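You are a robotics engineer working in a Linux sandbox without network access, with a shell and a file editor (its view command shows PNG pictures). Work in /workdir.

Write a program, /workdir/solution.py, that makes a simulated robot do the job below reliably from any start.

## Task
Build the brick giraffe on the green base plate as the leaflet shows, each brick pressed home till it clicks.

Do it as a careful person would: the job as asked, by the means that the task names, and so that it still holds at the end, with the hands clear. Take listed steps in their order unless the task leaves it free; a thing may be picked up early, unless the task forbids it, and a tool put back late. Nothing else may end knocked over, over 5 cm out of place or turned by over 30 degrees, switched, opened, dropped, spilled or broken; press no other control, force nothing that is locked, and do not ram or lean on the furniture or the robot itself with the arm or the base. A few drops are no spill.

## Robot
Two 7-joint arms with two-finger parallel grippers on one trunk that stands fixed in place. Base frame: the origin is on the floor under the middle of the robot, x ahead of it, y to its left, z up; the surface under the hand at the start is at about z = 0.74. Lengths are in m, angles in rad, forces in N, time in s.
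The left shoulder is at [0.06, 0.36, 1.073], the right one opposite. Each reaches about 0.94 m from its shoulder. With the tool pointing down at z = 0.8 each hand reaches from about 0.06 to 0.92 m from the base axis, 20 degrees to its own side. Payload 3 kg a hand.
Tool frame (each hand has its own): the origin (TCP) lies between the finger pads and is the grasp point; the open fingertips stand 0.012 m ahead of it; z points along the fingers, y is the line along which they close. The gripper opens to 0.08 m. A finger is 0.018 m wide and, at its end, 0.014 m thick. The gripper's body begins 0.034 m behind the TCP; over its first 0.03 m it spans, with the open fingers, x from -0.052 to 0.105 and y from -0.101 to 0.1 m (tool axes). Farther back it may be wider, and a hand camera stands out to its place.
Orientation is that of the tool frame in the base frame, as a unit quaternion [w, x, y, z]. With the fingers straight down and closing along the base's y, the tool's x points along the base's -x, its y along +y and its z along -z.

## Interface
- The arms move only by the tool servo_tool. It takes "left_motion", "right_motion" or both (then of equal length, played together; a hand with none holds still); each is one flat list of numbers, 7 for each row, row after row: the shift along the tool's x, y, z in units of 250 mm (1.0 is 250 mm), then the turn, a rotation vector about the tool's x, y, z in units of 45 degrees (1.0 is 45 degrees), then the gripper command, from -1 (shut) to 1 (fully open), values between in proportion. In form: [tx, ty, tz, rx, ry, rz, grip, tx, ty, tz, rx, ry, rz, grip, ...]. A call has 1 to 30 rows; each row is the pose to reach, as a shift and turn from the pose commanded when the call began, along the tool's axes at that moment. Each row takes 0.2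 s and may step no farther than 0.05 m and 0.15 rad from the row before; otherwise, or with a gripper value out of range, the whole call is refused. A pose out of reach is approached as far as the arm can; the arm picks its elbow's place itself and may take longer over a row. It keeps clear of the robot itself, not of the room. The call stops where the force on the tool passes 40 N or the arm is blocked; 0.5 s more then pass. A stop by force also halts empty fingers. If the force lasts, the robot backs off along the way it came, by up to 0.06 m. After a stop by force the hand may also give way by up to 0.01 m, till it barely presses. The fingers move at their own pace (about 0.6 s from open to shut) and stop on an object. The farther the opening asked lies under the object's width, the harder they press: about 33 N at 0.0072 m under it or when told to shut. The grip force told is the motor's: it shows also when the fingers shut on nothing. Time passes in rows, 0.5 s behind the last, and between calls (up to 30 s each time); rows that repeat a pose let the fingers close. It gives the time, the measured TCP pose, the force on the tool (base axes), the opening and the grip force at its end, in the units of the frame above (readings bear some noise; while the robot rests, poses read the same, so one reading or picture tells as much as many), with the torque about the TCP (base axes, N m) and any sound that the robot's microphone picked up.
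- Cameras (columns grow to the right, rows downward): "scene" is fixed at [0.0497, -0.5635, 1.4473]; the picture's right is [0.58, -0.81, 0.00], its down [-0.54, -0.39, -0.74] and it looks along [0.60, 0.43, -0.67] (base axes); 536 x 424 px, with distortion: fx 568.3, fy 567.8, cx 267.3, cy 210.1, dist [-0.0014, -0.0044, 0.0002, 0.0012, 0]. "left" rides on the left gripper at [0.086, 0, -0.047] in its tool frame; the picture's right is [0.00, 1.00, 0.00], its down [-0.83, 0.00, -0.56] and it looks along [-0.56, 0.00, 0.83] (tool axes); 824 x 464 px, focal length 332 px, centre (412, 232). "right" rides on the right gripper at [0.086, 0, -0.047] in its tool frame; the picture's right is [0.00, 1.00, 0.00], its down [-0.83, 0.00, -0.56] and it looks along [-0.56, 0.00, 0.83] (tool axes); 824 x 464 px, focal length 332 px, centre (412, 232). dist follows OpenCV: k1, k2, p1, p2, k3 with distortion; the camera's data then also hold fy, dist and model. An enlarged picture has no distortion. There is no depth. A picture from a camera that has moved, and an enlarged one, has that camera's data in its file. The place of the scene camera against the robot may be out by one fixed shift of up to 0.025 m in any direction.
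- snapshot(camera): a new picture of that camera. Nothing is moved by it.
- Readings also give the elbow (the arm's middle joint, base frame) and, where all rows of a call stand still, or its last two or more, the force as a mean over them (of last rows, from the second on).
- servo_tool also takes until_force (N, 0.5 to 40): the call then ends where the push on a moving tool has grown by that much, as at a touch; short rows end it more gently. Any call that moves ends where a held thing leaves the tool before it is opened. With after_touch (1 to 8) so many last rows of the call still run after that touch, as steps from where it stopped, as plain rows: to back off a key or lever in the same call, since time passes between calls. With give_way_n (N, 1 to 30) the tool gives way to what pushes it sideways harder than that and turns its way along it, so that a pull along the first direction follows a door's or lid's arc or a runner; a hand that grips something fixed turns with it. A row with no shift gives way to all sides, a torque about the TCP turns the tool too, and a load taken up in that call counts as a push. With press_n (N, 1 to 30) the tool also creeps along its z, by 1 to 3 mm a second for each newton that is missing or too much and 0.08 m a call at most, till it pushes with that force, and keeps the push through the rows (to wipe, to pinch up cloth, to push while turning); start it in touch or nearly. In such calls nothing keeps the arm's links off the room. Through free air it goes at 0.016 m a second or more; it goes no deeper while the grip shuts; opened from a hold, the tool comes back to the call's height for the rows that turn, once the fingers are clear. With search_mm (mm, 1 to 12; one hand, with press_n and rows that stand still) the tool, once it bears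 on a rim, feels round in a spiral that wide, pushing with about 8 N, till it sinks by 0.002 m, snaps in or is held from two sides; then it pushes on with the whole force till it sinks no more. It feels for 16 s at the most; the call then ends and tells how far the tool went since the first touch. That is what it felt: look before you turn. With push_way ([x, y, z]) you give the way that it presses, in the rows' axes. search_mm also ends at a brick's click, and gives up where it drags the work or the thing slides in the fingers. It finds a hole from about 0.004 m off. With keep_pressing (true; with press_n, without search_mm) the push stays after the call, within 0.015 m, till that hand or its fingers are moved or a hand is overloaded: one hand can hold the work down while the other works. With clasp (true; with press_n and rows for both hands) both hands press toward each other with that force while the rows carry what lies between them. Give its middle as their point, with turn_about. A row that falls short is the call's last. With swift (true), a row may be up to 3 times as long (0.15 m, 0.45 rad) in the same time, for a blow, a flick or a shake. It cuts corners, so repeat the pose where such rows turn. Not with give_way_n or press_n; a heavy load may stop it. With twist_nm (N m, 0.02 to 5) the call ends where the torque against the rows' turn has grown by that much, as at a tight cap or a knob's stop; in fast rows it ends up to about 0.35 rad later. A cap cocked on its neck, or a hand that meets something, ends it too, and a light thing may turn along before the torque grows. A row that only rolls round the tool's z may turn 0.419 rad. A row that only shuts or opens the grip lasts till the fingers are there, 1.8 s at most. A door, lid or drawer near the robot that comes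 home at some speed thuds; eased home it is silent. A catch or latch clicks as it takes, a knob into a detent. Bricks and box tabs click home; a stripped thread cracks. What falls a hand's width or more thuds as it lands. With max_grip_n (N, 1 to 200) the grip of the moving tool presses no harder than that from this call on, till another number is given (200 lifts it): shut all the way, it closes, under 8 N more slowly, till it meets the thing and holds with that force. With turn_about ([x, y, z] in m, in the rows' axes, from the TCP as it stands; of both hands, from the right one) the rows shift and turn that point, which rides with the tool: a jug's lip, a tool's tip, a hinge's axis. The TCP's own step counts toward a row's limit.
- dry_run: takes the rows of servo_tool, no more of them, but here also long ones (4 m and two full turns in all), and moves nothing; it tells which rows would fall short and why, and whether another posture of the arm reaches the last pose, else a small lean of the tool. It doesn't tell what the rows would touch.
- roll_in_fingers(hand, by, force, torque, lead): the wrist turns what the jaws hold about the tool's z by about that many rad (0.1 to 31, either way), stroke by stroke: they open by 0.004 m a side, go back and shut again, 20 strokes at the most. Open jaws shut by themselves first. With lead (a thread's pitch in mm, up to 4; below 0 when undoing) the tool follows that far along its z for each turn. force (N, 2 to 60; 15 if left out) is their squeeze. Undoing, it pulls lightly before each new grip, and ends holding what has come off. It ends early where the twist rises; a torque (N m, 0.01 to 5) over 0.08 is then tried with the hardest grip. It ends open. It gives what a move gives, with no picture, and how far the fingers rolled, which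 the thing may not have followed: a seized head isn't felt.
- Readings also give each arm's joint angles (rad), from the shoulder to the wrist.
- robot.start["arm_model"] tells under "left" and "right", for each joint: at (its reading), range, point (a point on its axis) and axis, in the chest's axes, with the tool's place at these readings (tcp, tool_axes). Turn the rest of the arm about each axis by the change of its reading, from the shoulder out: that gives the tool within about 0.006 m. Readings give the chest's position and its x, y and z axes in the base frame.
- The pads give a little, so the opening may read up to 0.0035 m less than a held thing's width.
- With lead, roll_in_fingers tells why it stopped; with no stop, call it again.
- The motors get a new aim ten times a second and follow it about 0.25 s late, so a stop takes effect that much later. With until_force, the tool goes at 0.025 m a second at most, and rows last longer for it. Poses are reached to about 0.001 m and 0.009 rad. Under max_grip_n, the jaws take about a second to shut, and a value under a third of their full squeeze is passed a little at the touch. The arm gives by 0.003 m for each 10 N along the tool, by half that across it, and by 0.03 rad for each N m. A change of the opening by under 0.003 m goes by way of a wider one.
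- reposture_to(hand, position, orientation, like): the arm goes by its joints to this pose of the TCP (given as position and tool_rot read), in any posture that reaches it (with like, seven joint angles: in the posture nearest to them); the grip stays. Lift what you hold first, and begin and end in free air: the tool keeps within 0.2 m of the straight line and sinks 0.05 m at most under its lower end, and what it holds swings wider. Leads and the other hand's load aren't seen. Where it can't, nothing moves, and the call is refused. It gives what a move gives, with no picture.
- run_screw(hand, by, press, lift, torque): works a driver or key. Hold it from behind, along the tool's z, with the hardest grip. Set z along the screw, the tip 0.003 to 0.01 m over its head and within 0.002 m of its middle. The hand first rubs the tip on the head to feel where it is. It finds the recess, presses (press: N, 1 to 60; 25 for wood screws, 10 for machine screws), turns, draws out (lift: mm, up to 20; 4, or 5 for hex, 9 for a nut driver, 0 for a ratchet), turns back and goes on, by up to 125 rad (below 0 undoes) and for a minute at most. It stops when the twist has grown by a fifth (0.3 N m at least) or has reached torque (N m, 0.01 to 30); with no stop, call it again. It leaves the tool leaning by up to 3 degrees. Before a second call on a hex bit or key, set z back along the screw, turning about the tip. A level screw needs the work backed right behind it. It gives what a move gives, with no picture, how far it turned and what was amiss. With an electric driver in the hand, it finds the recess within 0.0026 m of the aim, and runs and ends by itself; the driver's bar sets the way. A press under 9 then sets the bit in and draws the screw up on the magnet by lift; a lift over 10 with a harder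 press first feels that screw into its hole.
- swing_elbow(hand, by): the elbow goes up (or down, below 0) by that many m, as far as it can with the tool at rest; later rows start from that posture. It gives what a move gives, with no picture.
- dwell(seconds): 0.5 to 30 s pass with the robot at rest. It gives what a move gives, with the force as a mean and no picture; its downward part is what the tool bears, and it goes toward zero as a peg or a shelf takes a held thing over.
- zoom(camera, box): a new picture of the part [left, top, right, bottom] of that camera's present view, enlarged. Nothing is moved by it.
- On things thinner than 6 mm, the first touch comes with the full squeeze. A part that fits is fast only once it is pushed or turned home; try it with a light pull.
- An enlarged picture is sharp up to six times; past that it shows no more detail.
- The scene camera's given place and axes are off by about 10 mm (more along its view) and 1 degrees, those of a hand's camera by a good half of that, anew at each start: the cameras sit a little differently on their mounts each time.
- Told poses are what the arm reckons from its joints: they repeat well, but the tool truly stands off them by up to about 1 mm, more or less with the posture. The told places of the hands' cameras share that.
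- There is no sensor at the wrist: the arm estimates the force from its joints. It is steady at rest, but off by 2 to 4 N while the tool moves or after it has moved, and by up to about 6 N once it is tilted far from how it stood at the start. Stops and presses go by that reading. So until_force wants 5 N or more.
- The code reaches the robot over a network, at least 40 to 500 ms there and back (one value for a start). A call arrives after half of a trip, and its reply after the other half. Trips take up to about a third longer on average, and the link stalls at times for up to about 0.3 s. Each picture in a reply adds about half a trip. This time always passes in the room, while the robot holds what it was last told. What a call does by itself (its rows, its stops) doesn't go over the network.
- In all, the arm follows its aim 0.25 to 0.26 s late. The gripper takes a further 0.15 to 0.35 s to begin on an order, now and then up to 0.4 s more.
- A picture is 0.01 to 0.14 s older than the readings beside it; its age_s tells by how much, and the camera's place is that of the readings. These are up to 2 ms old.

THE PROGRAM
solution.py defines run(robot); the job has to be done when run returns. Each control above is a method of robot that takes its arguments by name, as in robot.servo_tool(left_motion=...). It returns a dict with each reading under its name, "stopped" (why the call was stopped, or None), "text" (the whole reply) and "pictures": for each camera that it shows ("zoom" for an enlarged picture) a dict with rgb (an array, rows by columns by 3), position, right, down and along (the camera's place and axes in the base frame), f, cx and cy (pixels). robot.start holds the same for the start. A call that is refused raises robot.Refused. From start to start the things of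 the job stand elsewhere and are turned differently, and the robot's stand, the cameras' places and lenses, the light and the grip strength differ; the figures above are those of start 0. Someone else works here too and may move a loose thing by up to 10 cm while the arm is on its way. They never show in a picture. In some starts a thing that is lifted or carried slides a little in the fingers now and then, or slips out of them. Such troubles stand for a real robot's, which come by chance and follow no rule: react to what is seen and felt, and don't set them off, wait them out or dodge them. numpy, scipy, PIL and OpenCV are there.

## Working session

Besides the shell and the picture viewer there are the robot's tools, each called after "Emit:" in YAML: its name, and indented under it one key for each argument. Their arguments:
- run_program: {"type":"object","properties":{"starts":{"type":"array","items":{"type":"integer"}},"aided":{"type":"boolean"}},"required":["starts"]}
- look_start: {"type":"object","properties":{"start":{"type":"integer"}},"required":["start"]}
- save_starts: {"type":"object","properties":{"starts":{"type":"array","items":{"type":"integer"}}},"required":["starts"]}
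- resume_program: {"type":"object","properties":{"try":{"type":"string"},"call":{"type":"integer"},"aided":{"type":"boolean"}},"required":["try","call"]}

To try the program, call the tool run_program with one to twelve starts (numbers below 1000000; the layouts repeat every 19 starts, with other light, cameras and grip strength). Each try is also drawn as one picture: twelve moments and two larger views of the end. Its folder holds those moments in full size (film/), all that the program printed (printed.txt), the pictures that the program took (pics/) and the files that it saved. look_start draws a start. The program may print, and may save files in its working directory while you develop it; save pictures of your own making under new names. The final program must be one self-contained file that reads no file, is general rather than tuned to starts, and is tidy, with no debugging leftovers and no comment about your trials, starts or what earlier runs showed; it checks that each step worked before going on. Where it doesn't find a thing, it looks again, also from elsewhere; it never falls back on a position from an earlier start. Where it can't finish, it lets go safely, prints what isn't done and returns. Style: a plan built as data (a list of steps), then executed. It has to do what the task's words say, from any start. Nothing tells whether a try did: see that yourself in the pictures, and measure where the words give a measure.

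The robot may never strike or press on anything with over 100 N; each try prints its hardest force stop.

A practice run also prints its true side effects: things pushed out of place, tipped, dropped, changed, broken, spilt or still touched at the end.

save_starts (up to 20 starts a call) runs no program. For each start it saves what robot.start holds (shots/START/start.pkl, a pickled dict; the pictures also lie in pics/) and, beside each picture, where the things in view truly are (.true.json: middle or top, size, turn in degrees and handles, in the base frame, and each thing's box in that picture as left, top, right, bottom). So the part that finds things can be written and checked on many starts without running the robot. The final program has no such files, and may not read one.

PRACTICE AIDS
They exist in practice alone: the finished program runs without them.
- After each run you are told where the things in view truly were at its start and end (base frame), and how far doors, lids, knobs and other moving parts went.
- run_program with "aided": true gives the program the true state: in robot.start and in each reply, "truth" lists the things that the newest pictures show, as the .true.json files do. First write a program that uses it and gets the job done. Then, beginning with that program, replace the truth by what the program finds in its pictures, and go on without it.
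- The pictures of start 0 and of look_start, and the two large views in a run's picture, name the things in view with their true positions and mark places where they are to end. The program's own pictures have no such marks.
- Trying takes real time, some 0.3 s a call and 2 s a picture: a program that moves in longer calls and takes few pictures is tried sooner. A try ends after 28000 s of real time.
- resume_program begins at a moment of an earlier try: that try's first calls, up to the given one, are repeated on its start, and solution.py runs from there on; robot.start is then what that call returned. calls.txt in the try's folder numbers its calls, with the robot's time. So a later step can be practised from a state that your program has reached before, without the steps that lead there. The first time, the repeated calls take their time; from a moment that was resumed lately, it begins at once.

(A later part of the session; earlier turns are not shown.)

```bash
cd /workdir && ls dev/src && wc -l dev/src/*.py && cat dev/mk.sh && cat dev/src/g_builder.py
```

```text
a_shapes.py
b_vision.py
c_find.py
d_hand.py
e_scene.py
f_planner.py
g_builder.py
  286 dev/src/a_shapes.py
  269 dev/src/b_vision.py
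  211 dev/src/c_find.py
  180 dev/src/d_hand.py
  223 dev/src/e_scene.py
  265 dev/src/f_planner.py
  418 dev/src/g_builder.py
 1852 total
#!/bin/bash
cd /workdir
if [ "$1" = final ]; then cat dev/src/*.py > solution.py; else cat dev/src/*.py dev/dbg.py $1 > solution.py; fi
python3 -c "import ast;ast.parse(open('solution.py').read())" && wc -l solution.py


# ------------------------------------------------------------------------------- doing the job

OVERVIEWS = [(0.48, 0.2), (0.58, 0.17), (0.4, 0.25)]
CALIBRATION_VIEWS = np.radians([(-70, -10), (0, 25), (80, 20), (160, 0)])
# Where, in the plate's x and y, a brick that did not go on is aimed at the following tries.
NUDGES = 0.0007 * np.array([(0, 0), (0, 0), (1, 0), (-1, 0), (0, 1), (0, -1), (1, 1), (-1, -1), (1, -1), (-1, 1)])
# Heights over its seat: a brick that is on its studs lies lower, and one that rests on them no higher.
SUNK, RESTING = 0.003, 0.006
TRIES = 8


def pressing_forces(step):
    """The forces, in rising order, with which a step's brick is pressed."""
    return {"horn": (10, 16), "2x6": (30,), "2x3 slope": (30,)}.get(step.kind, (20, 30))


class Load:
    """A brick in a hand, with its pose in the tool's frame."""

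    def __init__(self, grasp):
        self.hand, self.brick, self.grip = grasp.hand, grasp.brick, grasp.grip
        self.hold = inverse(self.hand.tool) @ self.brick.pose @ grasp.spin
        self.shape = shape_of(self.brick.kind)

    @property
    def pose(self):
        return self.hand.tool @ self.hold

    @property
    def gripped(self):
        return self.hand.opening > 0.008

    @property
    def blockers(self):
        return [placed(self.shape, self.pose).solids]

    def tool_for(self, pose):
        return pose @ inverse(self.hold)

    def measure(self, picture):
        """Finds how the brick sits in the fingers, in which it may have slid or swung."""
        fit = locate(picture, self.shape, [self.pose], 0.004, ANYHOW)
        if fit.support < CONVINCING:
            slid = [picture.tool @ shift(z=z) @ turn(y=pitch) @ self.hold
                    for z in (-0.003, 0, 0.003, 0.006, 0.009) for pitch in np.arange(-0.4, 0.45, 0.1)]
            fit = max(fit, locate(picture, self.shape, slid, 0.008, ANYHOW, tries=4), key=lambda f: f.support)
        if fit.support < 0.45 or not self.gripped:
            raise Trouble("the brick in the hand is not to be made out")
        self.hold = inverse(picture.tool) @ fit.pose


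class Builder:
    def __init__(self, robot):
        self.readings = dict(robot.start, clicks=0)
        self.hands = [Hand(robot, side, self.readings) for side in ("left", "right")]
        self.scene = None
        self.load = None
        self.given_up = 0

    # Moving

    def travel(self, hand, goal):
        """Moves the hand to the goal by a free way, with the other arm out of it."""
        for other in self.hands:
            if other is not hand:
                self.park(other)
        self.follow_route(hand, goal)

    def park(self, hand):
        if gap(hand.tool, self.scene.parking(hand)) > 0.03 or hand.tool[2, 3] < 1.05:
            self.follow_route(hand, self.scene.parking(hand))

    def follow_route(self, hand, goal):
        loaded = self.load and self.load.hand is hand
        corners = apply(self.load.hold, self.load.shape.corners) if loaded else None
        hand.raise_elbow()
        reply = hand.move(*self.scene.route(hand, goal, corners))
        if loaded and not self.load.gripped:
            raise Trouble("the brick slipped out of the fingers")
        if reply["stopped"] or np.linalg.norm(hand.tool[:3, 3] - goal[:3, 3]) > 0.015:
            raise Trouble(f"the {hand.side} hand did not get where it was sent")

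    def view_from(self, hand, pose):
        """A picture from the pose, or from as near it as there is room and reach."""
        hand.asked_opening = WIDE_OPEN
        self.travel(hand, self.scene.with_room(hand, pose))
        return hand.look()

    def view_of(self, point, tilt, distance, yaw=0.0):
        """A picture of the point by the nearer hand, and its colour masks."""
        hand = self.nearer_hand(point)
        picture = self.view_from(hand, hand.viewpoint(point, yaw, tilt, distance))
        return picture, colour_masks(picture, hand.tint)

    def nearer_hand(self, point):
        return min(self.hands, key=lambda hand: np.linalg.norm(point - hand.shoulder))

    # Looking

    def prepare(self):
        self.take_bearings()
        for hand in sorted(self.hands, key=lambda hand: -gap(self.scene.plate, shift(*hand.shoulder))):
            self.calibrate(hand)
        self.survey()

    def take_bearings(self):
        """Finds the plate, the tray and the leaflet from high above."""
        pictures, masks, floor = [], [], TABLE + TRAY_THICKNESS
        for x, y in OVERVIEWS:
            for hand in sorted(self.hands, key=lambda hand: hand.sign * hand.tool[1, 3]):
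                hand.raise_elbow()
                hand.move(shift(z=max(1.1 - hand.tool[2, 3], 0)) @ hand.tool,
                          upright(x, y * hand.sign, 1.1, 0) @ turn(y=0.26) @ DOWN)
            fits = []
            for hand in self.hands:
                pictures.append(hand.look())
                hand.tint = grey_of(pictures[-1])
                masks.append(colour_masks(pictures[-1], hand.tint))
                fits.append(find_plate(pictures[-1], masks[-1], floor, model_after(0)))
            if any(fits):
                plate = max(filter(None, fits), key=merit_of).pose
                scene = Scene(upright(*plate[:2, 3], floor, heading(plate)))
                if scene.note_furniture(pictures, masks):
                    self.scene = scene
                    return
        raise Trouble("the base plate on its tray is not to be seen")

    def calibrate(self, hand):
        """Finds how the camera sits on the hand from four views of the plate; each view is fitted
        once more where all of them together put the plate."""
        scene, model, views = self.scene, model_after(0), []
        guesses = [shift(z=z) @ T for z in (-0.009, -0.003, 0.003, 0.009) for T in turned(scene.plate, (-0.015, 0.015))]
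        for angle, tilt in CALIBRATION_VIEWS:
            yaw = hand.bearing(scene.plate) - hand.sign * angle
            picture = self.view_from(hand, hand.viewpoint(scene.plate[:3, 3], yaw, tilt, 0.19))
            fit = on_right_studs(picture, model, locate(picture, model, guesses, 0.016, ANYHOW, tries=3), ANYHOW)
            views.append((picture, fit))
        for _ in range(2):
            sightings = [(picture.tool, inverse(picture.camera) @ fit.pose) for picture, fit in views if fit.support > 0.5]
            if len(sightings) < 3:
                raise Trouble("the base plate is not where it was seen")
            mount, plate, misfit = solve_mount(hand.mount, sightings, TABLE + TRAY_THICKNESS)
            views = [(picture, refine(picture, model, picture.camera @ inverse(picture.tool @ mount) @ plate, ANYHOW))
                     for picture, _ in views]
        if misfit > 2:
            raise Trouble("the views of the base plate disagree")
        hand.mount, scene.plate, scene.floor = mount, plate, plate[2, 3]

    def survey(self):
        """Finds everything anew; while bricks are missing it looks more closely, round the model
        and from farther on."""
        scene = self.scene
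        lanes = np.linspace(-0.28, 0.44, 4)
        if gap(self.hands[0].tool, scene.parking(self.hands[0])) > 0.03:
            lanes = lanes[::-1]
        views = [self.view_of(apply(scene.tray, (-0.04, y, 0)), 0.26, 0.35) for y in lanes]
        scene.note_plate(views)
        scene.note_furniture(*zip(*views))
        scene.bricks = []
        for view in views:
            scene.note_bricks(*view)
        self.clear_up_doubts()
        plate, hand = scene.plate[:3, 3], self.nearer_hand(scene.plate[:3, 3])
        further = [(plate, 0.15, 0.28, hand.bearing(scene.plate) - hand.sign * angle) for angle in (-1.2, 0.9, 3.0)]
        further += [(apply(scene.tray, (x, y, 0)), 0.4, 0.33) for x in (0.12, -0.2) for y in lanes[::-1]]
        for view in further:
            if -scene.stock():
                scene.note_bricks(*self.view_of(*view))
                self.clear_up_doubts()

    def clear_up_doubts(self):
        for _ in range(6):
            for brick in self.scene.doubtful()[:1]:
                self.inspect(brick)

    def inspect(self, brick):
        """Looks closely at what lies where a brick was seen, from a side that the model leaves free."""
        scene, centre = self.scene, brick.centre
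        hand, around = self.nearer_hand(centre), centre + box_corners((-0.02, 0.02), (-0.02, 0.02), (0.01,))

        def drawback(pose):
            distance = np.linalg.norm((pose @ hand.mount)[:3, 3] - centre)
            return distance - 0.3 * scene.in_view(hand, pose, around) + 0.02 * abs(heading(pose))

        yaws = hand.bearing(brick.pose) - hand.sign * (WRIST_MIDDLE + np.linspace(-2.1, 2.1, 5))
        picture = self.view_from(hand, min((scene.with_room(hand, hand.viewpoint(centre, yaw, 0.3, 0.19)) for yaw in yaws),
                                           key=drawback))
        scene.bricks.remove(brick)
        scene.note_bricks(picture, colour_masks(picture, hand.tint), centre)
        for found in scene.bricks:
            found.checked |= np.linalg.norm(found.centre - centre) < 0.035

    def pinpoint(self, hand, brick):
        """Measures a loose brick from just above it; tells whether it is and lies as was thought."""
        scene, kind, before = self.scene, brick.kind, brick.pose
        reach, blockers = np.linalg.norm(half_size(kind)) + 0.015, [shape.solids[:1] for shape in scene.model()]
        picture = hand.look(brick.centre + box_corners((-reach, reach), (-reach, reach), (-0.012, 0.012)))
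        fit = locate(picture, shape_of(kind), turned(before, (0, -0.06, 0.06)), 0.012, STANDING, blockers)
        fit = with_lean(picture, kind, fit, blockers)
        for other, pose in look_alikes(kind, fit.pose):
            rival = locate(picture, shape_of(other), [pose], 0.006, STANDING, blockers)
            if rival.support > CONVINCING and merit_of(rival) > 1.05 * merit_of(fit):
                brick.kind, fit = other, rival
        if fit.support < (0.5 if brick.checked else 0.6):
            if not brick.checked:
                self.inspect(brick)
            if brick.checked or -scene.stock():
                raise Trouble("the brick is not where it was seen")
            return False
        brick.pose = scene.grounded(picture, brick.kind, fit.pose)
        return brick.kind == kind and gap(brick.pose, before) < 0.004 and np.linalg.norm(rotvec(inverse(before) @ brick.pose)) < 0.12

    def look_at_seat(self, step):
        load = self.load
        round_seat = apply(self.scene.plate @ seat(step), box_corners((-0.035, 0.035), (-0.03, 0.03), (-LAYER, 0)))
        return load.hand.look(np.vstack([round_seat, apply(load.pose, load.shape.corners)]) if step.layer else None)

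    def sight(self, step):
        """Measures, in one picture, the brick in the hand and the model under it."""
        scene, load, picture = self.scene, self.load, self.look_at_seat(step)
        load.measure(picture)
        model = part_near(model_after(scene.built), seat(step)[:3, 3], 0.07 if step.layer else 0.2)
        fit = locate(picture, model, [scene.plate], 0.006, STANDING, load.blockers)
        if step.layer == 0:
            fit = on_right_studs(picture, model, fit, STANDING, load.blockers)
        if fit.support < 0.42:
            raise Trouble("the model is not where it was")
        scene.plate = fit.pose

    def stayed_behind(self, lift):
        """Whether the model is seen to stand where it stood, and not to have come along with the hand's lift."""
        plate, model, picture = self.scene.plate, model_after(self.scene.built), self.load.hand.look()
        stayed = locate(picture, model, [plate], 0.004, STANDING, self.load.blockers)
        lifted = locate(picture, model, [lift @ plate], 0.004, ANYHOW, self.load.blockers)
        return stayed.support > max(0.42, lifted.support - 0.06) and np.linalg.norm((stayed.pose - plate)[:3, 3]) < 0.005

    # Handling

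    def pick(self, grasp):
        """Takes the brick; gives False where a near look calls for another grasp."""
        hand, brick = grasp.hand, grasp.brick
        hand.asked_opening = grasp.opening
        self.travel(hand, shift(z=0.03) @ brick.pose @ grasp.spin @ grasp.grip.pose)
        if not self.pinpoint(hand, brick):
            return False
        goal = brick.pose @ grasp.spin @ grasp.grip.pose
        with self.scene.noting_mishap(goal):
            hand.move(shift(z=0.021) @ goal, goal, pace=0.011, until_force=9)
            if hand.tool[2, 3] > goal[2, 3] + 0.0025:
                raise Trouble("the fingers met something on the way down")
            hand.set_fingers(0)
            self.load = Load(grasp)
            self.scene.bricks.remove(brick)
            if not self.load.gripped or hand.opening > grasp.grip.width + 0.004:
                raise Trouble("the fingers did not get hold of the brick")
        return True

    def lay_down(self, pose):
        """Sets the brick down in the pose, and looks how it lies if it was to topple from there."""
        load, brick, level = self.load, self.load.brick, pose[2, 2] > 0.995
        goal = load.tool_for(pose)
        with self.scene.noting_mishap(goal):
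            self.travel(load.hand, shift(z=0.02) @ goal)
            load.hand.move(shift(z=-0.003 * level) @ goal, pace=0.003, until_force=6)
            if load.hand.tool[2, 3] > goal[2, 3] + 0.014:
                raise Trouble("something is in the way where the brick was to be laid")
        brick.pose = shift(*apply(load.pose, centre_of(brick.kind))[:2], self.scene.tray[2, 3]) @ resting(brick.kind, frame(pose[:3, :3]))
        brick.merit, brick.checked, brick.laid_at = 0.0, False, self.scene.built
        self.scene.bricks.append(brick)
        self.release()
        if not level:
            self.inspect(brick)

    def release(self):
        load, self.load = self.load, None
        load.hand.let_go(max(load.grip.width, load.hand.opening) + 0.012)

    def lower(self, step, nudge):
        """Sets the brick on its studs, coming down a little aside of any neighbour."""
        scene, load = self.scene, self.load
        goal = load.tool_for(scene.plate @ shift(*nudge) @ seat(step))
        if load.hand.out_of_reach(goal) or goal[2, 2] > -np.cos(0.3):
            raise Trouble("the brick sits too badly in the fingers")
        aside = np.zeros(3)
        for other in PLAN[:scene.built]:
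            way = scene.plate[:3, :3] @ (seat(step) - seat(other))[:3, 3]
            if other.layer == step.layer and np.linalg.norm(way) < 2.5 * PITCH:
                aside += 0.002 * way / np.linalg.norm(way)
        beside = [shift(*aside) @ shift(z=z) @ goal for z in (0.028, 0.011)] if aside.any() else []
        if not load.hand.move(*beside, shift(z=0.009) @ goal, pace=0.011, until_force=9)["stopped"]:
            load.hand.play([shift(z=z) @ goal for z in np.arange(0.0075, -0.002, -0.0015)], until_force=6)
        if not load.gripped:
            raise Trouble("the brick slipped out of the fingers")

    def height_over(self, step, anew=False):
        """How high the brick in the hand is over its seat; anew, after a look at how it sits in the fingers."""
        if anew:
            with contextlib.suppress(Trouble):
                self.load.measure(self.look_at_seat(step))
        return (inverse(self.scene.plate @ seat(step)) @ self.load.pose)[2, 3]

    def loose_joints(self):
        """How many of the bricks that are built in have not been heard to click and stay."""
        return self.scene.built - self.readings["clicks"]

    def set_on(self, step, nudge):
        """Lowers the brick and presses it; tells whether it has gone onto its studs."""
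        hand, clicks = self.load.hand, self.readings["clicks"]
        self.lower(step, nudge)
        if self.height_over(step, anew=self.height_over(step) > RESTING - 0.001) < RESTING:
            for force in pressing_forces(step):
                hand.press(force, travel=np.clip(self.height_over(step), 0, SUNK))
                if self.readings["clicks"] > clicks or self.height_over(step) > SUNK:
                    break
        return self.height_over(step, anew=self.readings["clicks"] <= clicks or self.height_over(step) > SUNK) < SUNK

    def caught(self, step):
        """Lifts a little a brick that seems to have missed its studs. If the model comes along, the
        brick is on them after all: both are set back, and it is pressed in."""
        hand, low = self.load.hand, self.load.hand.tool
        for _ in range(3):
            if hand.tool[2, 3] < low[2, 3] + 0.011:
                hand.move(shift(z=0.013) @ low, pace=0.004)
        if self.stayed_behind(hand.tool @ inverse(low)):
            return False
        hand.move(shift(z=-0.002) @ low, pace=0.002, until_force=6)
        hand.press(pressing_forces(step)[-1], travel=SUNK)
        return self.height_over(step, anew=True) < SUNK

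    def press_home(self, step):
        """Lets the brick go; while a joint is loose, it is gripped and pressed again, amid and toward its ends."""
        load, hand = self.load, self.load.hand
        self.load, opening = None, load.grip.width + 0.012
        length = np.clip(half_size(step.kind)[0] - 0.016, 0, 0.032)
        hand.let_go(opening)
        for x in (0, length, -length):
            if self.loose_joints() <= self.given_up:
                break
            goal = self.scene.plate @ seat(step) @ shift(x) @ load.grip.pose
            if not hand.move(shift(z=0.02) @ goal, goal, pace=0.011, until_force=9)["stopped"]:
                hand.set_fingers(0)
                hand.press(pressing_forces(step)[-1])
            hand.let_go(opening)
        self.given_up = self.loose_joints()

    def build_in(self, step):
        scene, load = self.scene, self.load
        for nudge in NUDGES:
            self.travel(load.hand, shift(z=HOVER) @ load.tool_for(scene.plate @ seat(step)))
            self.sight(step)
            self.given_up = min(self.given_up, self.loose_joints())
            if self.set_on(step, nudge) or self.caught(step):
                scene.built += 1
                self.press_home(step)
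                return
            load.hand.move(shift(z=0.025) @ load.hand.tool, pace=0.01)
        raise Trouble("the brick does not go onto its studs")

    def carry_out(self, index):
        """Does one step of the plan, first righting or laying aside any brick that calls for it."""
        for _ in range(14):
            if self.scene.built > index:
                return
            grasp, spot = next_action(self.scene, self.hands)
            if self.pick(grasp):
                self.build_in(PLAN[index]) if spot is None else self.lay_down(spot)
        raise Trouble("no brick comes to hand")

    def free_hands(self):
        """Lays down what a hand still holds; after two vain tries, it is let go where it is."""
        for _ in range(2):
            if (load := self.load) and load.gripped:
                grip = load.grip._replace(pose=inverse(load.hold))
                for spot in islice(free_spots(self.scene, load.hand, load.brick, grip, True), 1):
                    with contextlib.suppress(Trouble):
                        self.lay_down(spot)
        if self.load:
            self.release()

    def recover(self):
        self.free_hands()
        self.survey()

    def withdraw(self):
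        if self.scene:
            self.free_hands()
            for hand in self.hands:
                self.park(hand)


def persist(action, recovery=None):
    """Tries the action till it works, with the recovery between tries; tells whether it did."""
    for attempt in range(TRIES):
        try:
            if attempt and recovery:
                recovery()
            action()
            return True
        except Trouble as trouble:
            print(f"  trouble: {trouble}")
    return False


def run(robot):
    builder = Builder(robot)
    if persist(builder.prepare):
        for index in range(len(PLAN)):
            if not persist(functools.partial(builder.carry_out, index), builder.recover):
                break
    persist(builder.withdraw)
    done = builder.scene.built if builder.scene else 0
    if done and builder.loose_joints() > 0:
        print(f"not done: {builder.loose_joints()} of the joints did not click home")
    for step in PLAN[done:]:
        print(f"not done: leaflet step {step.number}, {step.colour} {step.kind}")
    print(f"{done} of {len(PLAN)} bricks are built in")
```

```bash
cd /workdir && cat dev/src/a_shapes.py dev/src/d_hand.py
```

```text
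"""Builds the leaflet's brick giraffe on the green base plate.

The hand cameras are calibrated on the plate's studs, every brick is found by fitting its edges to
the pictures, and the plan (a list of steps) is carried out brick by brick: look, grip, measure the
brick in the hand against the model built so far, press it home, and check that it sits.
"""
import contextlib
import copy
import functools
from collections import Counter, namedtuple
from itertools import islice, product

import cv2
import numpy as np
from scipy.optimize import least_squares
from scipy.spatial import ConvexHull, cKDTree
from scipy.spatial.transform import Rotation

# ---------------------------------------------------------------------------------- the bricks

PITCH = 0.016
LAYER = 0.0192
PLATE_THICKNESS = 0.0066
PLAY = 0.00025
STUD_HEIGHT = 0.0042
STUD_RADIUS = 0.00463
BORE_RADIUS = 0.00286
SLOPE_LIP = 0.0067
HORN_RADIUS, HORN_CHAMFER = 0.0079, 0.0004
WALL = 0.003
TUBE_RADII = (0.0046, 0.0062)

# Studs along x, studs along y, and the form. A slope has its studs at -x and falls toward +x.
KINDS = {
    "2x2": (2, 2, "block"),
    "2x3": (3, 2, "block"),
    "2x6": (6, 2, "block"),
    "2x2 slope": (2, 2, "slope"),
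    "2x3 slope": (3, 2, "slope"),
    "horn": (1, 1, "round"),
    "plate": (10, 6, "block"),
}

# ------------------------------------------------------------------------------------ the plan

# The leaflet's step, the brick, and its middle in the columns, rows and layers of the view from
# above (column 0 at the tail, row 0 at the bottom), with its turn in degrees and the place along
# its length where the fingers take it so as to press amid the studs that it covers.
Step = namedtuple("Step", "number colour kind column row layer turn grip", defaults=(0, 0.0))
PLAN = [
    Step(2, "black", "2x2", 1.5, 2.5, 0),
    Step(2, "black", "2x2", 5.5, 2.5, 0),
    Step(2, "light green", "2x2", 8.5, 0.5, 0),
    Step(3, "yellow", "2x2", 1.5, 2.5, 1),
    Step(3, "yellow", "2x2", 5.5, 2.5, 1),
    Step(4, "yellow", "2x2", 1.5, 2.5, 2),
    Step(4, "yellow", "2x2", 5.5, 2.5, 2),
    Step(5, "yellow", "2x6", 3.5, 2.5, 3),
    Step(6, "yellow", "2x2", 5.5, 2.5, 4),
    Step(6, "brown", "2x2", 3.5, 2.5, 4),
    Step(6, "yellow", "2x2 slope", 1.5, 2.5, 4, 180),
    Step(7, "brown", "2x2", 5.5, 2.5, 5),
    Step(7, "yellow", "2x2 slope", 3.5, 2.5, 5, 180),
    Step(8, "yellow", "2x2", 5.5, 2.5, 6),
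    Step(8, "brown", "2x2", 5.5, 2.5, 7),
    Step(9, "yellow", "2x2", 5.5, 2.5, 8),
    Step(9, "yellow", "2x3", 6, 2.5, 9, 0, -0.008),
    Step(10, "yellow", "2x3 slope", 6, 2.5, 10),
    Step(11, "black", "horn", 5, 2, 11),
    Step(11, "black", "horn", 5, 3, 11),
]

# --------------------------------------------------------------------- poses (4 x 4 matrices)


def frame(rotation=None, position=(0, 0, 0)):
    T = np.eye(4)
    if rotation is not None:
        T[:3, :3] = rotation
    T[:3, 3] = position
    return T


def shift(x=0.0, y=0.0, z=0.0):
    return frame(None, (x, y, z))


def turn(x=0.0, y=0.0, z=0.0):
    return frame(Rotation.from_rotvec((x, y, z)).as_matrix())


def upright(x, y, z, yaw):
    return shift(x, y, z) @ turn(z=yaw)


def inverse(T):
    return frame(T[:3, :3].T, -T[:3, :3].T @ T[:3, 3])


def apply(T, points):
    return np.asarray(points) @ T[:3, :3].T + T[:3, 3]


def rotvec(T):
    return Rotation.from_matrix(T[:3, :3]).as_rotvec()


def heading(T):
    """The turn about the vertical, read from the y axis so that a pitch does not matter."""
    return np.arctan2(-T[0, 1], T[1, 1])


def wrap(angle):
    return (angle + np.pi) % (2 * np.pi) - np.pi


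def gap(A, B):
    """The level distance between two poses."""
    return np.linalg.norm(A[:2, 3] - B[:2, 3])


def seat(step):
    """The pose of a step's brick (the middle of its foot) in the plate's frame."""
    return upright((step.column - 4.5) * PITCH, (step.row - 2.5) * PITCH,
                   PLATE_THICKNESS + step.layer * LAYER, np.radians(step.turn))


# -------------------------------------------------------------------------------------- shapes

# Edge samples (points, tangents, the length each stands for), convex solids as sets of planes,
# samples along the axes of round parts (point, radius, length), and the corners of the hull.
Shape = namedtuple("Shape", "points tangents lengths solids rounds corners")


def solid(corners):
    planes = np.unique(np.round(ConvexHull(corners).equations, 6), axis=0)
    return np.resize(planes, (14, 4))


def box_corners(xs, ys, zs):
    return np.array([(x, y, z) for x in xs for y in ys for z in zs], float)


def circle(x, y, z, radius, count, share=1):
    angles = np.arange(count) * 2 * np.pi / count
    out = np.column_stack([np.cos(angles), np.sin(angles), np.zeros(count)])
    return (np.array([x, y, z]) + radius * out, np.cross([0, 0, 1], out),
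            np.full(count, share * 2 * np.pi * radius / count))


def segment(a, b):
    a, b = np.array(a, float), np.array(b, float)
    length = np.linalg.norm(b - a)
    count = max(2, round(length / 0.0025))
    along = (np.arange(count)[:, None] + 0.5) / count
    return a + along * (b - a), np.tile((b - a) / length, (count, 1)), np.full(count, length / count)


def post(x, y, radius, low, high):
    return np.vstack([circle(x, y, z, radius, 12)[0] for z in (low, high)])


def axis_of(x, y, radius, low, high):
    points, _, lengths = segment((x, y, low), (x, y, high))
    return np.column_stack([points, np.full(len(points), radius), lengths])


def half_size(kind):
    columns, rows, form = KINDS[kind]
    if form == "round":
        return np.array([HORN_RADIUS, HORN_RADIUS])
    return np.array([columns, rows]) * PITCH / 2 - PLAY


def underside(kind):
    """The edges of a brick's hollow."""
    columns, _, form = KINDS[kind]
    if form == "round":
        return [circle(0, 0, 0, STUD_RADIUS, 12)]
    mouth = np.array([(-1, -1, 0), (1, -1, 0), (1, 1, 0), (-1, 1, 0)]) * np.r_[half_size(kind) - WALL, 0]
    return ([segment(p, q) for p, q in zip(mouth, np.roll(mouth, 1, 0))]
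            + [circle((k - columns / 2) * PITCH, 0, 0, radius, 14) for k in range(1, columns) for radius in TUBE_RADII])


@functools.cache
def shape_of(kind):
    columns, rows, form = KINDS[kind]
    a, b = half_size(kind)
    top, edges = (PLATE_THICKNESS, []) if kind == "plate" else (LAYER, underside(kind))
    chamfer, rounds = HORN_CHAMFER if form == "round" else 0, [np.zeros((0, 5))]
    if form == "round":
        edges += [circle(0, 0, z, r, 36, share) for z, r, share in
                  ((chamfer, a, 1), (top - chamfer, a, 0.5), (top, a - chamfer, 0.5))]
        bodies = [post(0, 0, a, 0, top - chamfer)]
        rounds.append(axis_of(0, 0, a, 0, top))
    else:
        side = [(-a, 0), (a, 0), (a, top), (-a, top)]
        if form == "slope":
            side[2:3] = [(a, SLOPE_LIP), (PITCH - a, top)]
        edges += [segment((x, -b, z), (x, b, z)) for x, z in side]
        edges += [segment((p[0], y, p[1]), (q[0], y, q[1]))
                  for p, q in zip(side, side[1:] + side[:1]) for y in (-b, b)]
        bodies = [np.array([(x, y, z) for x, z in side for y in (-b, b)])]
    for column in range(1 if form == "slope" else columns):
        for row in range(rows):
            x, y = (column - (columns - 1) / 2) * PITCH, (row - (rows - 1) / 2) * PITCH
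            edges += [circle(x, y, top, STUD_RADIUS, 12), circle(x, y, top + STUD_HEIGHT - chamfer, STUD_RADIUS, 12),
                      circle(x, y, top + STUD_HEIGHT, BORE_RADIUS, 10)]
            bodies.append(post(x, y, STUD_RADIUS, top, top + STUD_HEIGHT - chamfer))
            rounds += [axis_of(x, y, STUD_RADIUS, top, top + STUD_HEIGHT)] * (kind != "plate")
    corners = np.vstack(bodies)
    return Shape(*(np.concatenate(part) for part in zip(*edges)), np.array([solid(c) for c in bodies]),
                 np.vstack(rounds), corners[ConvexHull(corners).vertices])


def centre_of(kind):
    """About where a brick's weight lies."""
    if KINDS[kind][2] == "slope":
        return np.array([-0.15 * half_size(kind)[0], 0, 0.48 * LAYER])
    return np.array([0, 0, 0.57 * LAYER])


def resting(kind, attitude):
    """The pose of a brick so turned that has its centre over the origin and touches the level 0."""
    x, y, _ = apply(attitude, centre_of(kind))
    return shift(-x, -y, -apply(attitude, shape_of(kind).corners)[:, 2].min()) @ attitude


@functools.cache
def fallen_poses(kind):
    """The ways in which a brick can lie other than upright."""
    columns, rows, form = KINDS[kind]
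    if form == "slope":
        run = 2 * half_size(kind)[0] - PITCH / 2 - STUD_RADIUS
        incline = np.arctan2(LAYER + STUD_HEIGHT - SLOPE_LIP, run)
        turns = [turn(x=np.pi / 2), turn(x=-np.pi / 2), turn(y=-np.pi / 2), turn(y=np.pi - incline)]
    else:
        turns = [turn(x=np.pi / 2), turn(y=np.pi)] + (columns != rows) * [turn(y=np.pi / 2)]
    return [resting(kind, attitude) for attitude in turns]


def placed(shape, T):
    return Shape(apply(T, shape.points), shape.tangents @ T[:3, :3].T, shape.lengths, shape.solids @ inverse(T),
                 np.hstack([apply(T, shape.rounds[:, :3]), shape.rounds[:, 3:]]), apply(T, shape.corners))


def joined(shapes):
    return Shape(*(np.concatenate(part) for part in zip(*shapes)))


@functools.cache
def model_after(count):
    """The plate with the first count bricks of the plan on it."""
    return joined([shape_of("plate")] + [placed(shape_of(s.kind), seat(s)) for s in PLAN[:count]])


def part_near(shape, point, radius):
    """The shape with only those of its edges that lie near the point."""
    near = np.linalg.norm(shape.points - point, axis=1) < radius
    return shape._replace(points=shape.points[near], tangents=shape.tangents[near], lengths=shape.lengths[near],
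                          rounds=shape.rounds[np.linalg.norm(shape.rounds[:, :3] - point, axis=1) < radius])


def finger_corners(opening):
    """The tip and the shank of both fingers, in the tool's frame."""
    inner, parts = opening / 2, []
    for side in (-1, 1):
        parts.append(box_corners((-0.0098, 0.0098), side * (inner + np.array([0, 0.0148])), (-0.008, 0.0125)))
        parts.append(np.vstack([
            box_corners((-0.0105, 0.0105), side * (inner + np.array([0, 0.018])), (-0.006,)),
            box_corners((-0.012, 0.012), side * (inner + np.array([0, 0.036])), (-0.04,))]))
    return parts


def unblocked(points, eye, solids):
    """Which of the points no solid hides from the eye; a line of sight that grazes a face counts as hidden."""
    points = points + 0.003 * (eye - points) / np.linalg.norm(eye - points, axis=1, keepdims=True)
    planes = solids.reshape(-1, 4).astype(np.float32)
    height = points.astype(np.float32) @ planes[:, :3].T + (planes[:, 3] - np.float32(3e-4))
    rate = (eye - points).astype(np.float32) @ planes[:, :3].T
    rate[rate == 0] = 1e-9
    crossing = (-height / rate).reshape(len(points), *solids.shape[:2])
    entering = rate.reshape(crossing.shape) < 0
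    return ~(np.where(entering, crossing, 0).max(2) < np.where(entering, 1, crossing).min(2)).any(1)


# ----------------------------------------------------------------------------------- the hands

DOWN = frame(np.diag([-1.0, 1.0, -1.0]))
WIDE_OPEN = 0.08
WRIST_BACK, WRIST_ASIDE = 0.207, 0.088
LONGEST_STRETCH, NEAREST_WRIST, REACH_RESERVE = 0.71, 0.217, 0.004
WRIST_MIDDLE, WRIST_RANGE = 1.05, 2.55
# How far the arm gives, in m for each N that it presses down: upward, and away from the shoulder.
GIVE_UPWARD, GIVE_OUTWARD = 0.0003, 0.00007


class Trouble(Exception):
    """A step went wrong in a way that a fresh look and another try may mend."""


class Hand:
    """One arm with its gripper and camera; poses are those of the tool in the base frame."""

    def __init__(self, robot, side, readings):
        self.robot, self.side, self.readings = robot, side, readings
        self.sign = 1 if side == "left" else -1
        self.shoulder = np.array(robot.start["arm_model"][side]["point"][0]) + readings["chest position"]
        told = robot.start["pictures"][side]
        axes = Rotation.from_matrix(np.column_stack([told["right"], told["down"], told["along"]]))
        self.mount = inverse(self.tool) @ frame(axes.as_matrix(), told["position"])
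        self.size = np.array(told["rgb"].shape[1::-1])
        self.lens = {name: told[name] for name in ("f", "cx", "cy")}
        self.asked_opening = WIDE_OPEN
        self.tint = np.ones(3)

    def call(self, control, **arguments):
        """Calls one of the robot's controls, keeps its readings and counts the joints heard to close."""
        try:
            reply = control(**arguments)
        except self.robot.Refused as refusal:
            raise Trouble(f"a call was refused: {refusal}") from None
        heard = str(reply.get("heard") or "")
        self.readings.update(reply, clicks=self.readings["clicks"] + heard.count("click") - heard.count("pop"))
        return reply

    def read(self, name):
        return self.readings[f"{self.side}_{name}"]

    @property
    def tool(self):
        w, x, y, z = self.read("tool_rot")
        return frame(Rotation.from_quat([x, y, z, w]).as_matrix(), self.read("position"))

    @property
    def opening(self):
        return self.read("opening")

    def play(self, poses, **options):
        """Plays the poses as rows of one call."""
        back, rows = inverse(self.tool), []
        for T in poses:
            step = back @ T
            rows += [*step[:3, 3] / 0.25, *rotvec(step) / (np.pi / 4), 2 * self.asked_opening / WIDE_OPEN - 1]
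        return self.call(self.robot.servo_tool, **{f"{self.side}_motion": [float(v) for v in rows]}, **options)

    def twist_between(self, A, B):
        """The turn about the vertical from A to B that keeps the last joint in its range."""
        return self.wrist_angle(B) - self.wrist_angle(A) + self.bearing(B) - self.bearing(A)

    def bearing(self, T):
        return np.arctan2(*(T[:2, 3] - self.shoulder[:2])[::-1])

    def wrist_angle(self, T):
        """The tool's heading against the arm's, from the middle of the wrist's range."""
        return wrap(heading(T) - self.bearing(T) + self.sign * WRIST_MIDDLE)

    def wrist(self, T):
        """Where the forearm ends when the tool is at T."""
        above = apply(T, (0, 0, -WRIST_BACK))
        back = self.shoulder - above
        back -= (back @ T[:3, 2]) * T[:3, 2]
        return above + WRIST_ASIDE * back / np.linalg.norm(back)

    def stretch(self, T):
        return np.linalg.norm(self.wrist(T) - self.shoulder)

    def out_of_reach(self, T, reserve=0.0):
        """How much too far from the shoulder the pose lies; below 0 where it is too near."""
        arm = self.wrist(T) - self.shoulder
        return (max(np.linalg.norm(arm) - LONGEST_STRETCH + reserve, 0)
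                - max(NEAREST_WRIST + reserve - np.linalg.norm(arm[:2]), 0))

    def reaches(self, T):
        outward = T[:3, 2] @ turn(z=self.bearing(T))[:3, 0]
        return abs(self.wrist_angle(T)) < WRIST_RANGE and outward < 0.7 and not self.out_of_reach(T, REACH_RESERVE)

    def within_reach(self, T):
        """The pose, shifted toward the shoulder or away from it as far as it takes to reach it."""
        for _ in range(4):
            if excess := self.out_of_reach(T):
                T = shift(*-excess * turn(z=self.bearing(T))[:3, 0]) @ T
        return T

    def viewpoint(self, point, yaw, tilt, distance):
        """The pose from which the camera looks at the point; a tilt makes it look more steeply."""
        return upright(*point, yaw) @ turn(y=tilt) @ DOWN @ shift(*-apply(self.mount, (0, 0, distance)))

    def path(self, start, goal, pace=0.04):
        """Evenly spaced poses from start (left out) to goal, on a line that bends to stay in reach."""
        twist = self.twist_between(start, goal)
        lean = rotvec(inverse(turn(z=twist) @ start) @ goal)
        way = goal[:3, 3] - start[:3, 3]
        least = 1 + int(max(np.linalg.norm(way) / pace, (abs(twist) + np.linalg.norm(lean)) / 0.14))
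        for count in range(least, 2 * least + 2):
            poses = [self.within_reach(frame((turn(z=s * twist) @ start @ turn(*s * lean))[:3, :3], start[:3, 3] + s * way))
                     for s in np.arange(1, count + 1) / count]
            if np.linalg.norm(np.diff([T[:3, 3] for T in (start, *poses)], axis=0), axis=1).max() < 0.046:
                break
        return poses

    def move(self, *goals, pace=0.04, **options):
        """Goes through the goals, with a short rest at each."""
        poses = [self.tool]
        for goal in goals:
            poses += self.path(poses[-1], goal, pace) + [goal]
        for k in range(1, len(poses), 30):
            reply = self.play(poses[k:k + 30], **options)
            if reply["stopped"]:
                break
        return reply

    def raise_elbow(self):
        """Brings the elbow back over the arm's line, from which it wanders as the wrist turns."""
        aside = (self.read("elbow") - self.shoulder) @ turn(z=self.bearing(self.tool))[:3, 1]
        if abs(aside) > 0.075:
            with contextlib.suppress(Trouble):
                self.call(self.robot.swing_elbow, hand=self.side, by=0.3)

    def press(self, force, travel=0.0):
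        """Presses down with the force; the push leans toward the shoulder, so that the arm's give
        does not shove the work aside."""
        lean = GIVE_OUTWARD * force / (GIVE_UPWARD * force + travel)
        way = apply(turn(z=self.bearing(self.tool)), (-lean, 0, -1)) @ self.tool[:3, :3]
        self.play([self.tool] * 8, press_n=force, push_way=[float(v) for v in way / np.linalg.norm(way)])

    def set_fingers(self, opening):
        self.asked_opening = min(opening, WIDE_OPEN)
        self.play([self.tool])

    def let_go(self, opening):
        """Opens the fingers and then draws them up."""
        self.asked_opening = min(opening, WIDE_OPEN)
        self.play([self.tool] + self.path(self.tool, shift(z=0.045) @ self.tool, pace=0.02))

    def look(self, points=None):
        """A new picture: of the whole view, or enlarged round the points."""
        if points is None:
            data = self.call(self.robot.snapshot, camera=self.side)["pictures"][self.side]
        else:
            local = apply(inverse(self.tool @ self.mount), points)
            pixels = local[:, :2] / np.maximum(local[:, 2:], 0.01) * self.lens["f"] + [self.lens["cx"], self.lens["cy"]]
            low, high = np.clip([pixels.min(0), pixels.max(0)], 0, self.size)
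            size = np.floor(self.size * np.clip(((high - low) / self.size).max(), 0.2, 0.95))
            corner = np.round(np.clip((low + high - size) / 2, 0, self.size - size))
            box = [int(v) for v in (*corner, *(corner + size))]
            data = self.call(self.robot.zoom, camera=self.side, box=box)["pictures"]["zoom"]
        return Picture(data, self.tool, self.mount, self.opening)


def solve_mount(mount, sightings, floor):
    """The camera's mount and the plate's pose that best agree with (tool pose, plate in camera) pairs."""
    def unpack(x):
        return mount @ shift(*x[:3]) @ turn(*x[3:6]), upright(*x[6:])

    def errors(x):
        camera, plate = unpack(x)
        misfits = [inverse(plate) @ tool @ camera @ seen for tool, seen in sightings]
        return np.concatenate([np.r_[m[:3, 3] / 0.0003, rotvec(m) / 0.002] for m in misfits]
                              + [x[:3] / 0.006, x[3:6] / 0.01, (x[8:9] - floor) / 0.0007])

    first = sightings[0][0] @ mount @ sightings[0][1]
    result = least_squares(errors, np.r_[np.zeros(6), first[:3, 3], heading(first)], loss="soft_l1", x_scale=0.01)
    return *unpack(result.x), np.sqrt(np.mean(result.fun[:-7] ** 2))
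```

```bash
cd /workdir && cat dev/dbg.py; cat dev/exp7.py; cat dev/hl.sh; ls runs | tail -20
```

```text
import pickle,time,traceback,builtins
LOG=[];TR=open('trace.txt','w');CUR={}
np.set_printoptions(suppress=True,precision=2,linewidth=190)
def show(T): return f'{np.round(T[:3,3]*1e3,1)} r{np.round(np.degrees(rotvec(T)),1)}'
def showt(T): return f'{np.round(T[:3,3]*1e3,1)} h{np.degrees(heading(T)):.1f} tilt{np.degrees(np.arccos(min(1,abs(T[2,2])))):.1f}'
def tr(*a):
    t=CUR['b'].hands[0].readings.get('time',0) if 'b' in CUR else 0
    TR.write(f'{t:7.1f} '+' '.join(map(str,a))+'\n');TR.flush()
def print(*a,**k): tr('PRINT',*a);builtins.print(*a,**k)
_init=Builder.__init__
def __init__(self,robot): _init(self,robot);CUR['b']=self
Builder.__init__=__init__
def state(sc): return None if sc is None else dict(vars(sc),fixtures=None,bricks=[dict(vars(x)) for x in sc.bricks])
_look=Hand.look
def look(self,points=None):
    pic=_look(self,points);b=CUR['b']
    LOG.append(dict(hand=self.side,time=self.readings['time'],pic=dict(rgb=cv2.imencode('.png',pic.rgb.astype('u1'))[1],f=pic.focal,cx=pic.centre[0],cy=pic.centre[1]),tool=pic.tool,mount=self.mount,opening=self.opening,tint=self.tint,elbow=self.read('elbow'),joints=self.read('joint angles'),scene=state(b.scene),load=b.load and (b.load.brick.kind,b.load.hold),where=[f.name for f in traceback.extract_stack()[-7:-1]]))
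    tr('    look',len(LOG)-1,self.side,f'f={pic.focal:.0f}')
    return pic
Hand.look=look
_play=Hand.play
def play(self,poses,**o):
    r=_play(self,poses,**o)
    tr('    play',self.side[0],len(poses),{k:v for k,v in o.items() if k!='push_way'} or '',showt(self.tool),'err',np.round((self.tool-poses[-1])[:3,3]*1e3,1),'F',np.round(self.read('contact_force'),1),'op',self.opening,'g',self.read('grip_force'),'STOP '+str(r['stopped'])[:70] if r['stopped'] else '','HEARD '+str(r.get('heard')) if r.get('heard') else '')
    return r
Hand.play=play
_sm=solve_mount
def solve_mount(m,s,f):
    r=_sm(m,s,f);tr('mount',len(s),show(r[0]),'plate',show(r[1]),round(r[2],2));return r
_loc=locate
def locate(picture,shape,guesses,*a,**k):
    f=_loc(picture,shape,guesses,*a,**k)
    w=traceback.extract_stack()[-2].name
    if w in('pinpoint','sight','measure','stayed_behind') and not (w=='pinpoint' and len(guesses)==1): tr('    locate',w,f'sup {f.support:.2f} seen {f.seen:.2f}',show(inverse(guesses[0])@f.pose))
    return f
def wrap_method(name,before=None,after=None):
    old=getattr(Builder,name)
    def new(self,*a,**k):
        tr(name,before(self,*a,**k) if before else '')
        r=old(self,*a,**k)
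        if after: tr('  ->',name,after(self,r,*a,**k))
        return r
    setattr(Builder,name,new)
wrap_method('carry_out',lambda b,i:f'======== {i} {PLAN[i].colour} {PLAN[i].kind}')
wrap_method('pick',lambda b,g:f'{g.hand.side} {g.brick.colour} {g.brick.kind} {showt(g.brick.pose)} up {g.brick.pose[2,2]:.2f} grip {showt(g.grip.pose)} open {g.opening:.3f} cost {g.cost:.2f}')
wrap_method('lay_down',lambda b,p:showt(p))
wrap_method('survey',None,lambda b,r:f'plate {showt(b.scene.plate)} stock {dict((k,v) for k,v in b.scene.stock().items() if v)}')
wrap_method('sight',None,lambda b,r,s:f'plate {showt(b.scene.plate)} grip {showt(inverse(b.load.hold))}')
wrap_method('lower',None,lambda b,r,s,n:f'rel {show(inverse(b.scene.plate@seat(s))@b.load.pose)}')
wrap_method('set_on',None,lambda b,r,s,n:f'{r} rel {show(inverse(b.scene.plate@seat(s))@b.load.pose)}')
wrap_method('recover')
wrap_method('caught',None,lambda b,r,s:f'{r}')
wrap_method('press_home',None,lambda b,r,s:f'loose {b.loose_joints()}')
def brs(x): return f'{x.colour} {x.kind} {np.round(x.centre*1e3)} up {x.pose[2,2]:.2f} m{x.merit:.3f}'
wrap_method('inspect',lambda b,x:brs(x),lambda b,r,x:[brs(y) for y in b.scene.bricks if np.linalg.norm(y.centre-x.centre)<.05])
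_prep=Builder.prepare
def prepare(self):
    _prep(self);sc=self.scene;CUR['first']=dict(vars(sc),bricks=[dict(vars(x)) for x in sc.bricks])
Builder.prepare=prepare
def dump(b):
    sc=b.scene
    st=None if sc is None else dict(vars(sc),bricks=[vars(x) for x in sc.bricks])
    pickle.dump(dict(log=LOG,scene=CUR.get('first'),last=st,mounts={h.side:h.mount for h in b.hands}),open('log.pkl','wb'))
_run=run
def run(robot):
    t0=time.time()
    try: _run(robot)
    except Exception: print(traceback.format_exc()[-900:])
    finally:
        dump(CUR['b']);builtins.print('real',round(time.time()-t0),'sim',CUR['b'].hands[0].readings['time'])
_call=Hand.call
def call(self,control,**a):
    if self.readings['time']>2200: raise RuntimeError('time guard')
    return _call(self,control,**a)
Hand.call=call

# exercise "caught": pretend that a brick which has gone on has missed
_set_on=Builder.set_on
def fake(self,step,nudge):
    r=_set_on(self,step,nudge)
    if r and self.scene.built in (0,2,4,7,12,16,18,19): tr('FAKE miss');return False
    return r
Builder.set_on=fake
#!/bin/bash
# hl.sh run t0 t1 [width]: high-level trace
awk -v a=$2 -v b=$3 '$1>=a && $1<=b' /workdir/runs/$1/trace.txt | grep -v -e " play " -e " look " -e "sight $" -e "lower $" -e "set_on $" -e "press_home" -e "survey $" -e "recover" -e " sight " -e "locate measure" | sed 's/  */ /g; s/tilt/t/g; s/np.float64//g' | cut -c1-${4:-170}
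014_start32
014_start40
014_start54
014_start56
015_start1
015_start10
015_start13
015_start14
015_start16
015_start2
015_start37
015_start6
016_start1
016_start10
016_start13
016_start14
016_start16
016_start2
016_start37
016_start6
```

```bash
cd /workdir && for r in runs/016_*; do echo "== $r"; grep -E "carry_out|caught|FAKE|stayed_behind|HEARD.*pop" $r/trace.txt | grep -v "caught $" | awk '/carry_out/{s=$4} /FAKE/{f=1} /stayed_behind/{a=a" "$5} /-> caught/{print s, (f?"fake":"real"), a, $4; f=0;a=""}' | tr '\n' ';'; echo; done
```

```text
== runs/016_start1
0 real  0.84 0.16 False;0 fake  0.13 0.84 True;2 fake  0.08 0.86 True;4 fake  0.11 0.86 True;7 fake  0.17 0.82 True;12 real  0.77 0.28 False;12 fake  0.24 0.80 True;16 fake  0.32 0.80 True;18 fake  0.42 0.73 True;19 fake  0.33 0.70 True;
== runs/016_start10
0 fake  0.13 0.80 True;2 fake  0.11 0.80 True;4 fake  0.12 0.81 True;7 fake  0.16 0.88 True;12 fake  0.18 0.78 True;16 fake  0.34 0.79 True;18 fake  0.61 0.74 True;19 fake  0.27 0.63 True;
== runs/016_start13
0 fake  0.04 0.86 True;1 real  0.83 0.10 False;2 fake  0.11 0.81 True;4 fake  0.10 0.79 True;7 real  0.22 0.85 True;12 fake  0.17 0.79 True;16 fake  0.57 0.71 True;18 fake  0.49 0.66 True;19 real  0.64 0.38 False;19 fake  0.12 0.38 True;
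== runs/016_start14
0 real  0.87 0.08 False;0 real  0.87 0.10 False;0 fake  0.15 0.84 True;2 fake  0.14 0.82 True;4 fake  0.15 0.81 True;7 fake  0.22 0.84 True;12 fake  0.20 0.80 True;16 fake  0.67 0.67 True;18 fake  0.30 0.74 True;19 fake  0.41 0.71 True;
== runs/016_start16
0 fake  0.13 0.83 True;2 fake  0.13 0.84 True;4 real  0.84 0.09 False;4 fake  0.11 0.84 True;5 real  0.83 0.11 False;5 real  0.83 0.08 False;5 real  0.83 0.11 False;6 real  0.82 0.13 False;6 real  0.83 0.15 False;6 real  0.82 0.09 False;7 fake  0.19 0.78 True;12 fake  0.20 0.78 True;16 fake  0.63 0.75 True;17 real  0.67 0.34 False;18 real  0.66 0.36 False;18 real  0.66 0.36 False;18 real  0.66 0.34 False;18 real  0.66 0.35 False;18 real  0.63 0.34 False;18 real  0.61 0.35 False;18 real  0.63 0.36 False;18 real  0.61 0.37 False;18 real  0.64 0.38 False;18 fake  0.34 0.62 True;19 fake  0.31 0.60 True;
== runs/016_start2
0 fake  0.12 0.82 True;2 real  0.76 0.12 False;2 fake  0.17 0.76 True;4 fake  0.13 0.78 True;7 fake  0.31 0.83 True;12 fake  0.18 0.72 True;16 fake  0.61 0.38 False;16 fake  0.60 0.28 False;16 fake  0.60 0.34 False;16 fake  0.57 0.64 True;18 fake  0.38 0.53 True;19 real  0.63 0.35 False;19 real  0.63 0.42 False;19 real  0.62 0.38 False;19 fake  0.63 0.36 False;19 fake  0.63 0.38 False;19 fake  0.33 0.67 True;
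== runs/016_start37
0 fake  0.11 0.69 True;2 fake  0.08 0.76 True;4 fake  0.11 0.74 True;5 real  0.68 0.08 False;7 real  0.67 0.17 False;7 fake  0.19 0.71 True;12 fake  0.15 0.66 True;15 real  0.62 0.29 False;16 fake  0.26 0.69 True;18 fake  0.22 0.64 False;
== runs/016_start6
0 fake  0.13 0.88 True;2 fake  0.11 0.88 True;4 fake  0.09 0.85 True;5 real  0.84 0.16 False;7 fake  0.21 0.72 True;12 fake  0.29 0.71 True;16 fake  0.32 0.82 True;18 fake  0.30 0.49 True;19 fake  0.30 0.64 True;
```

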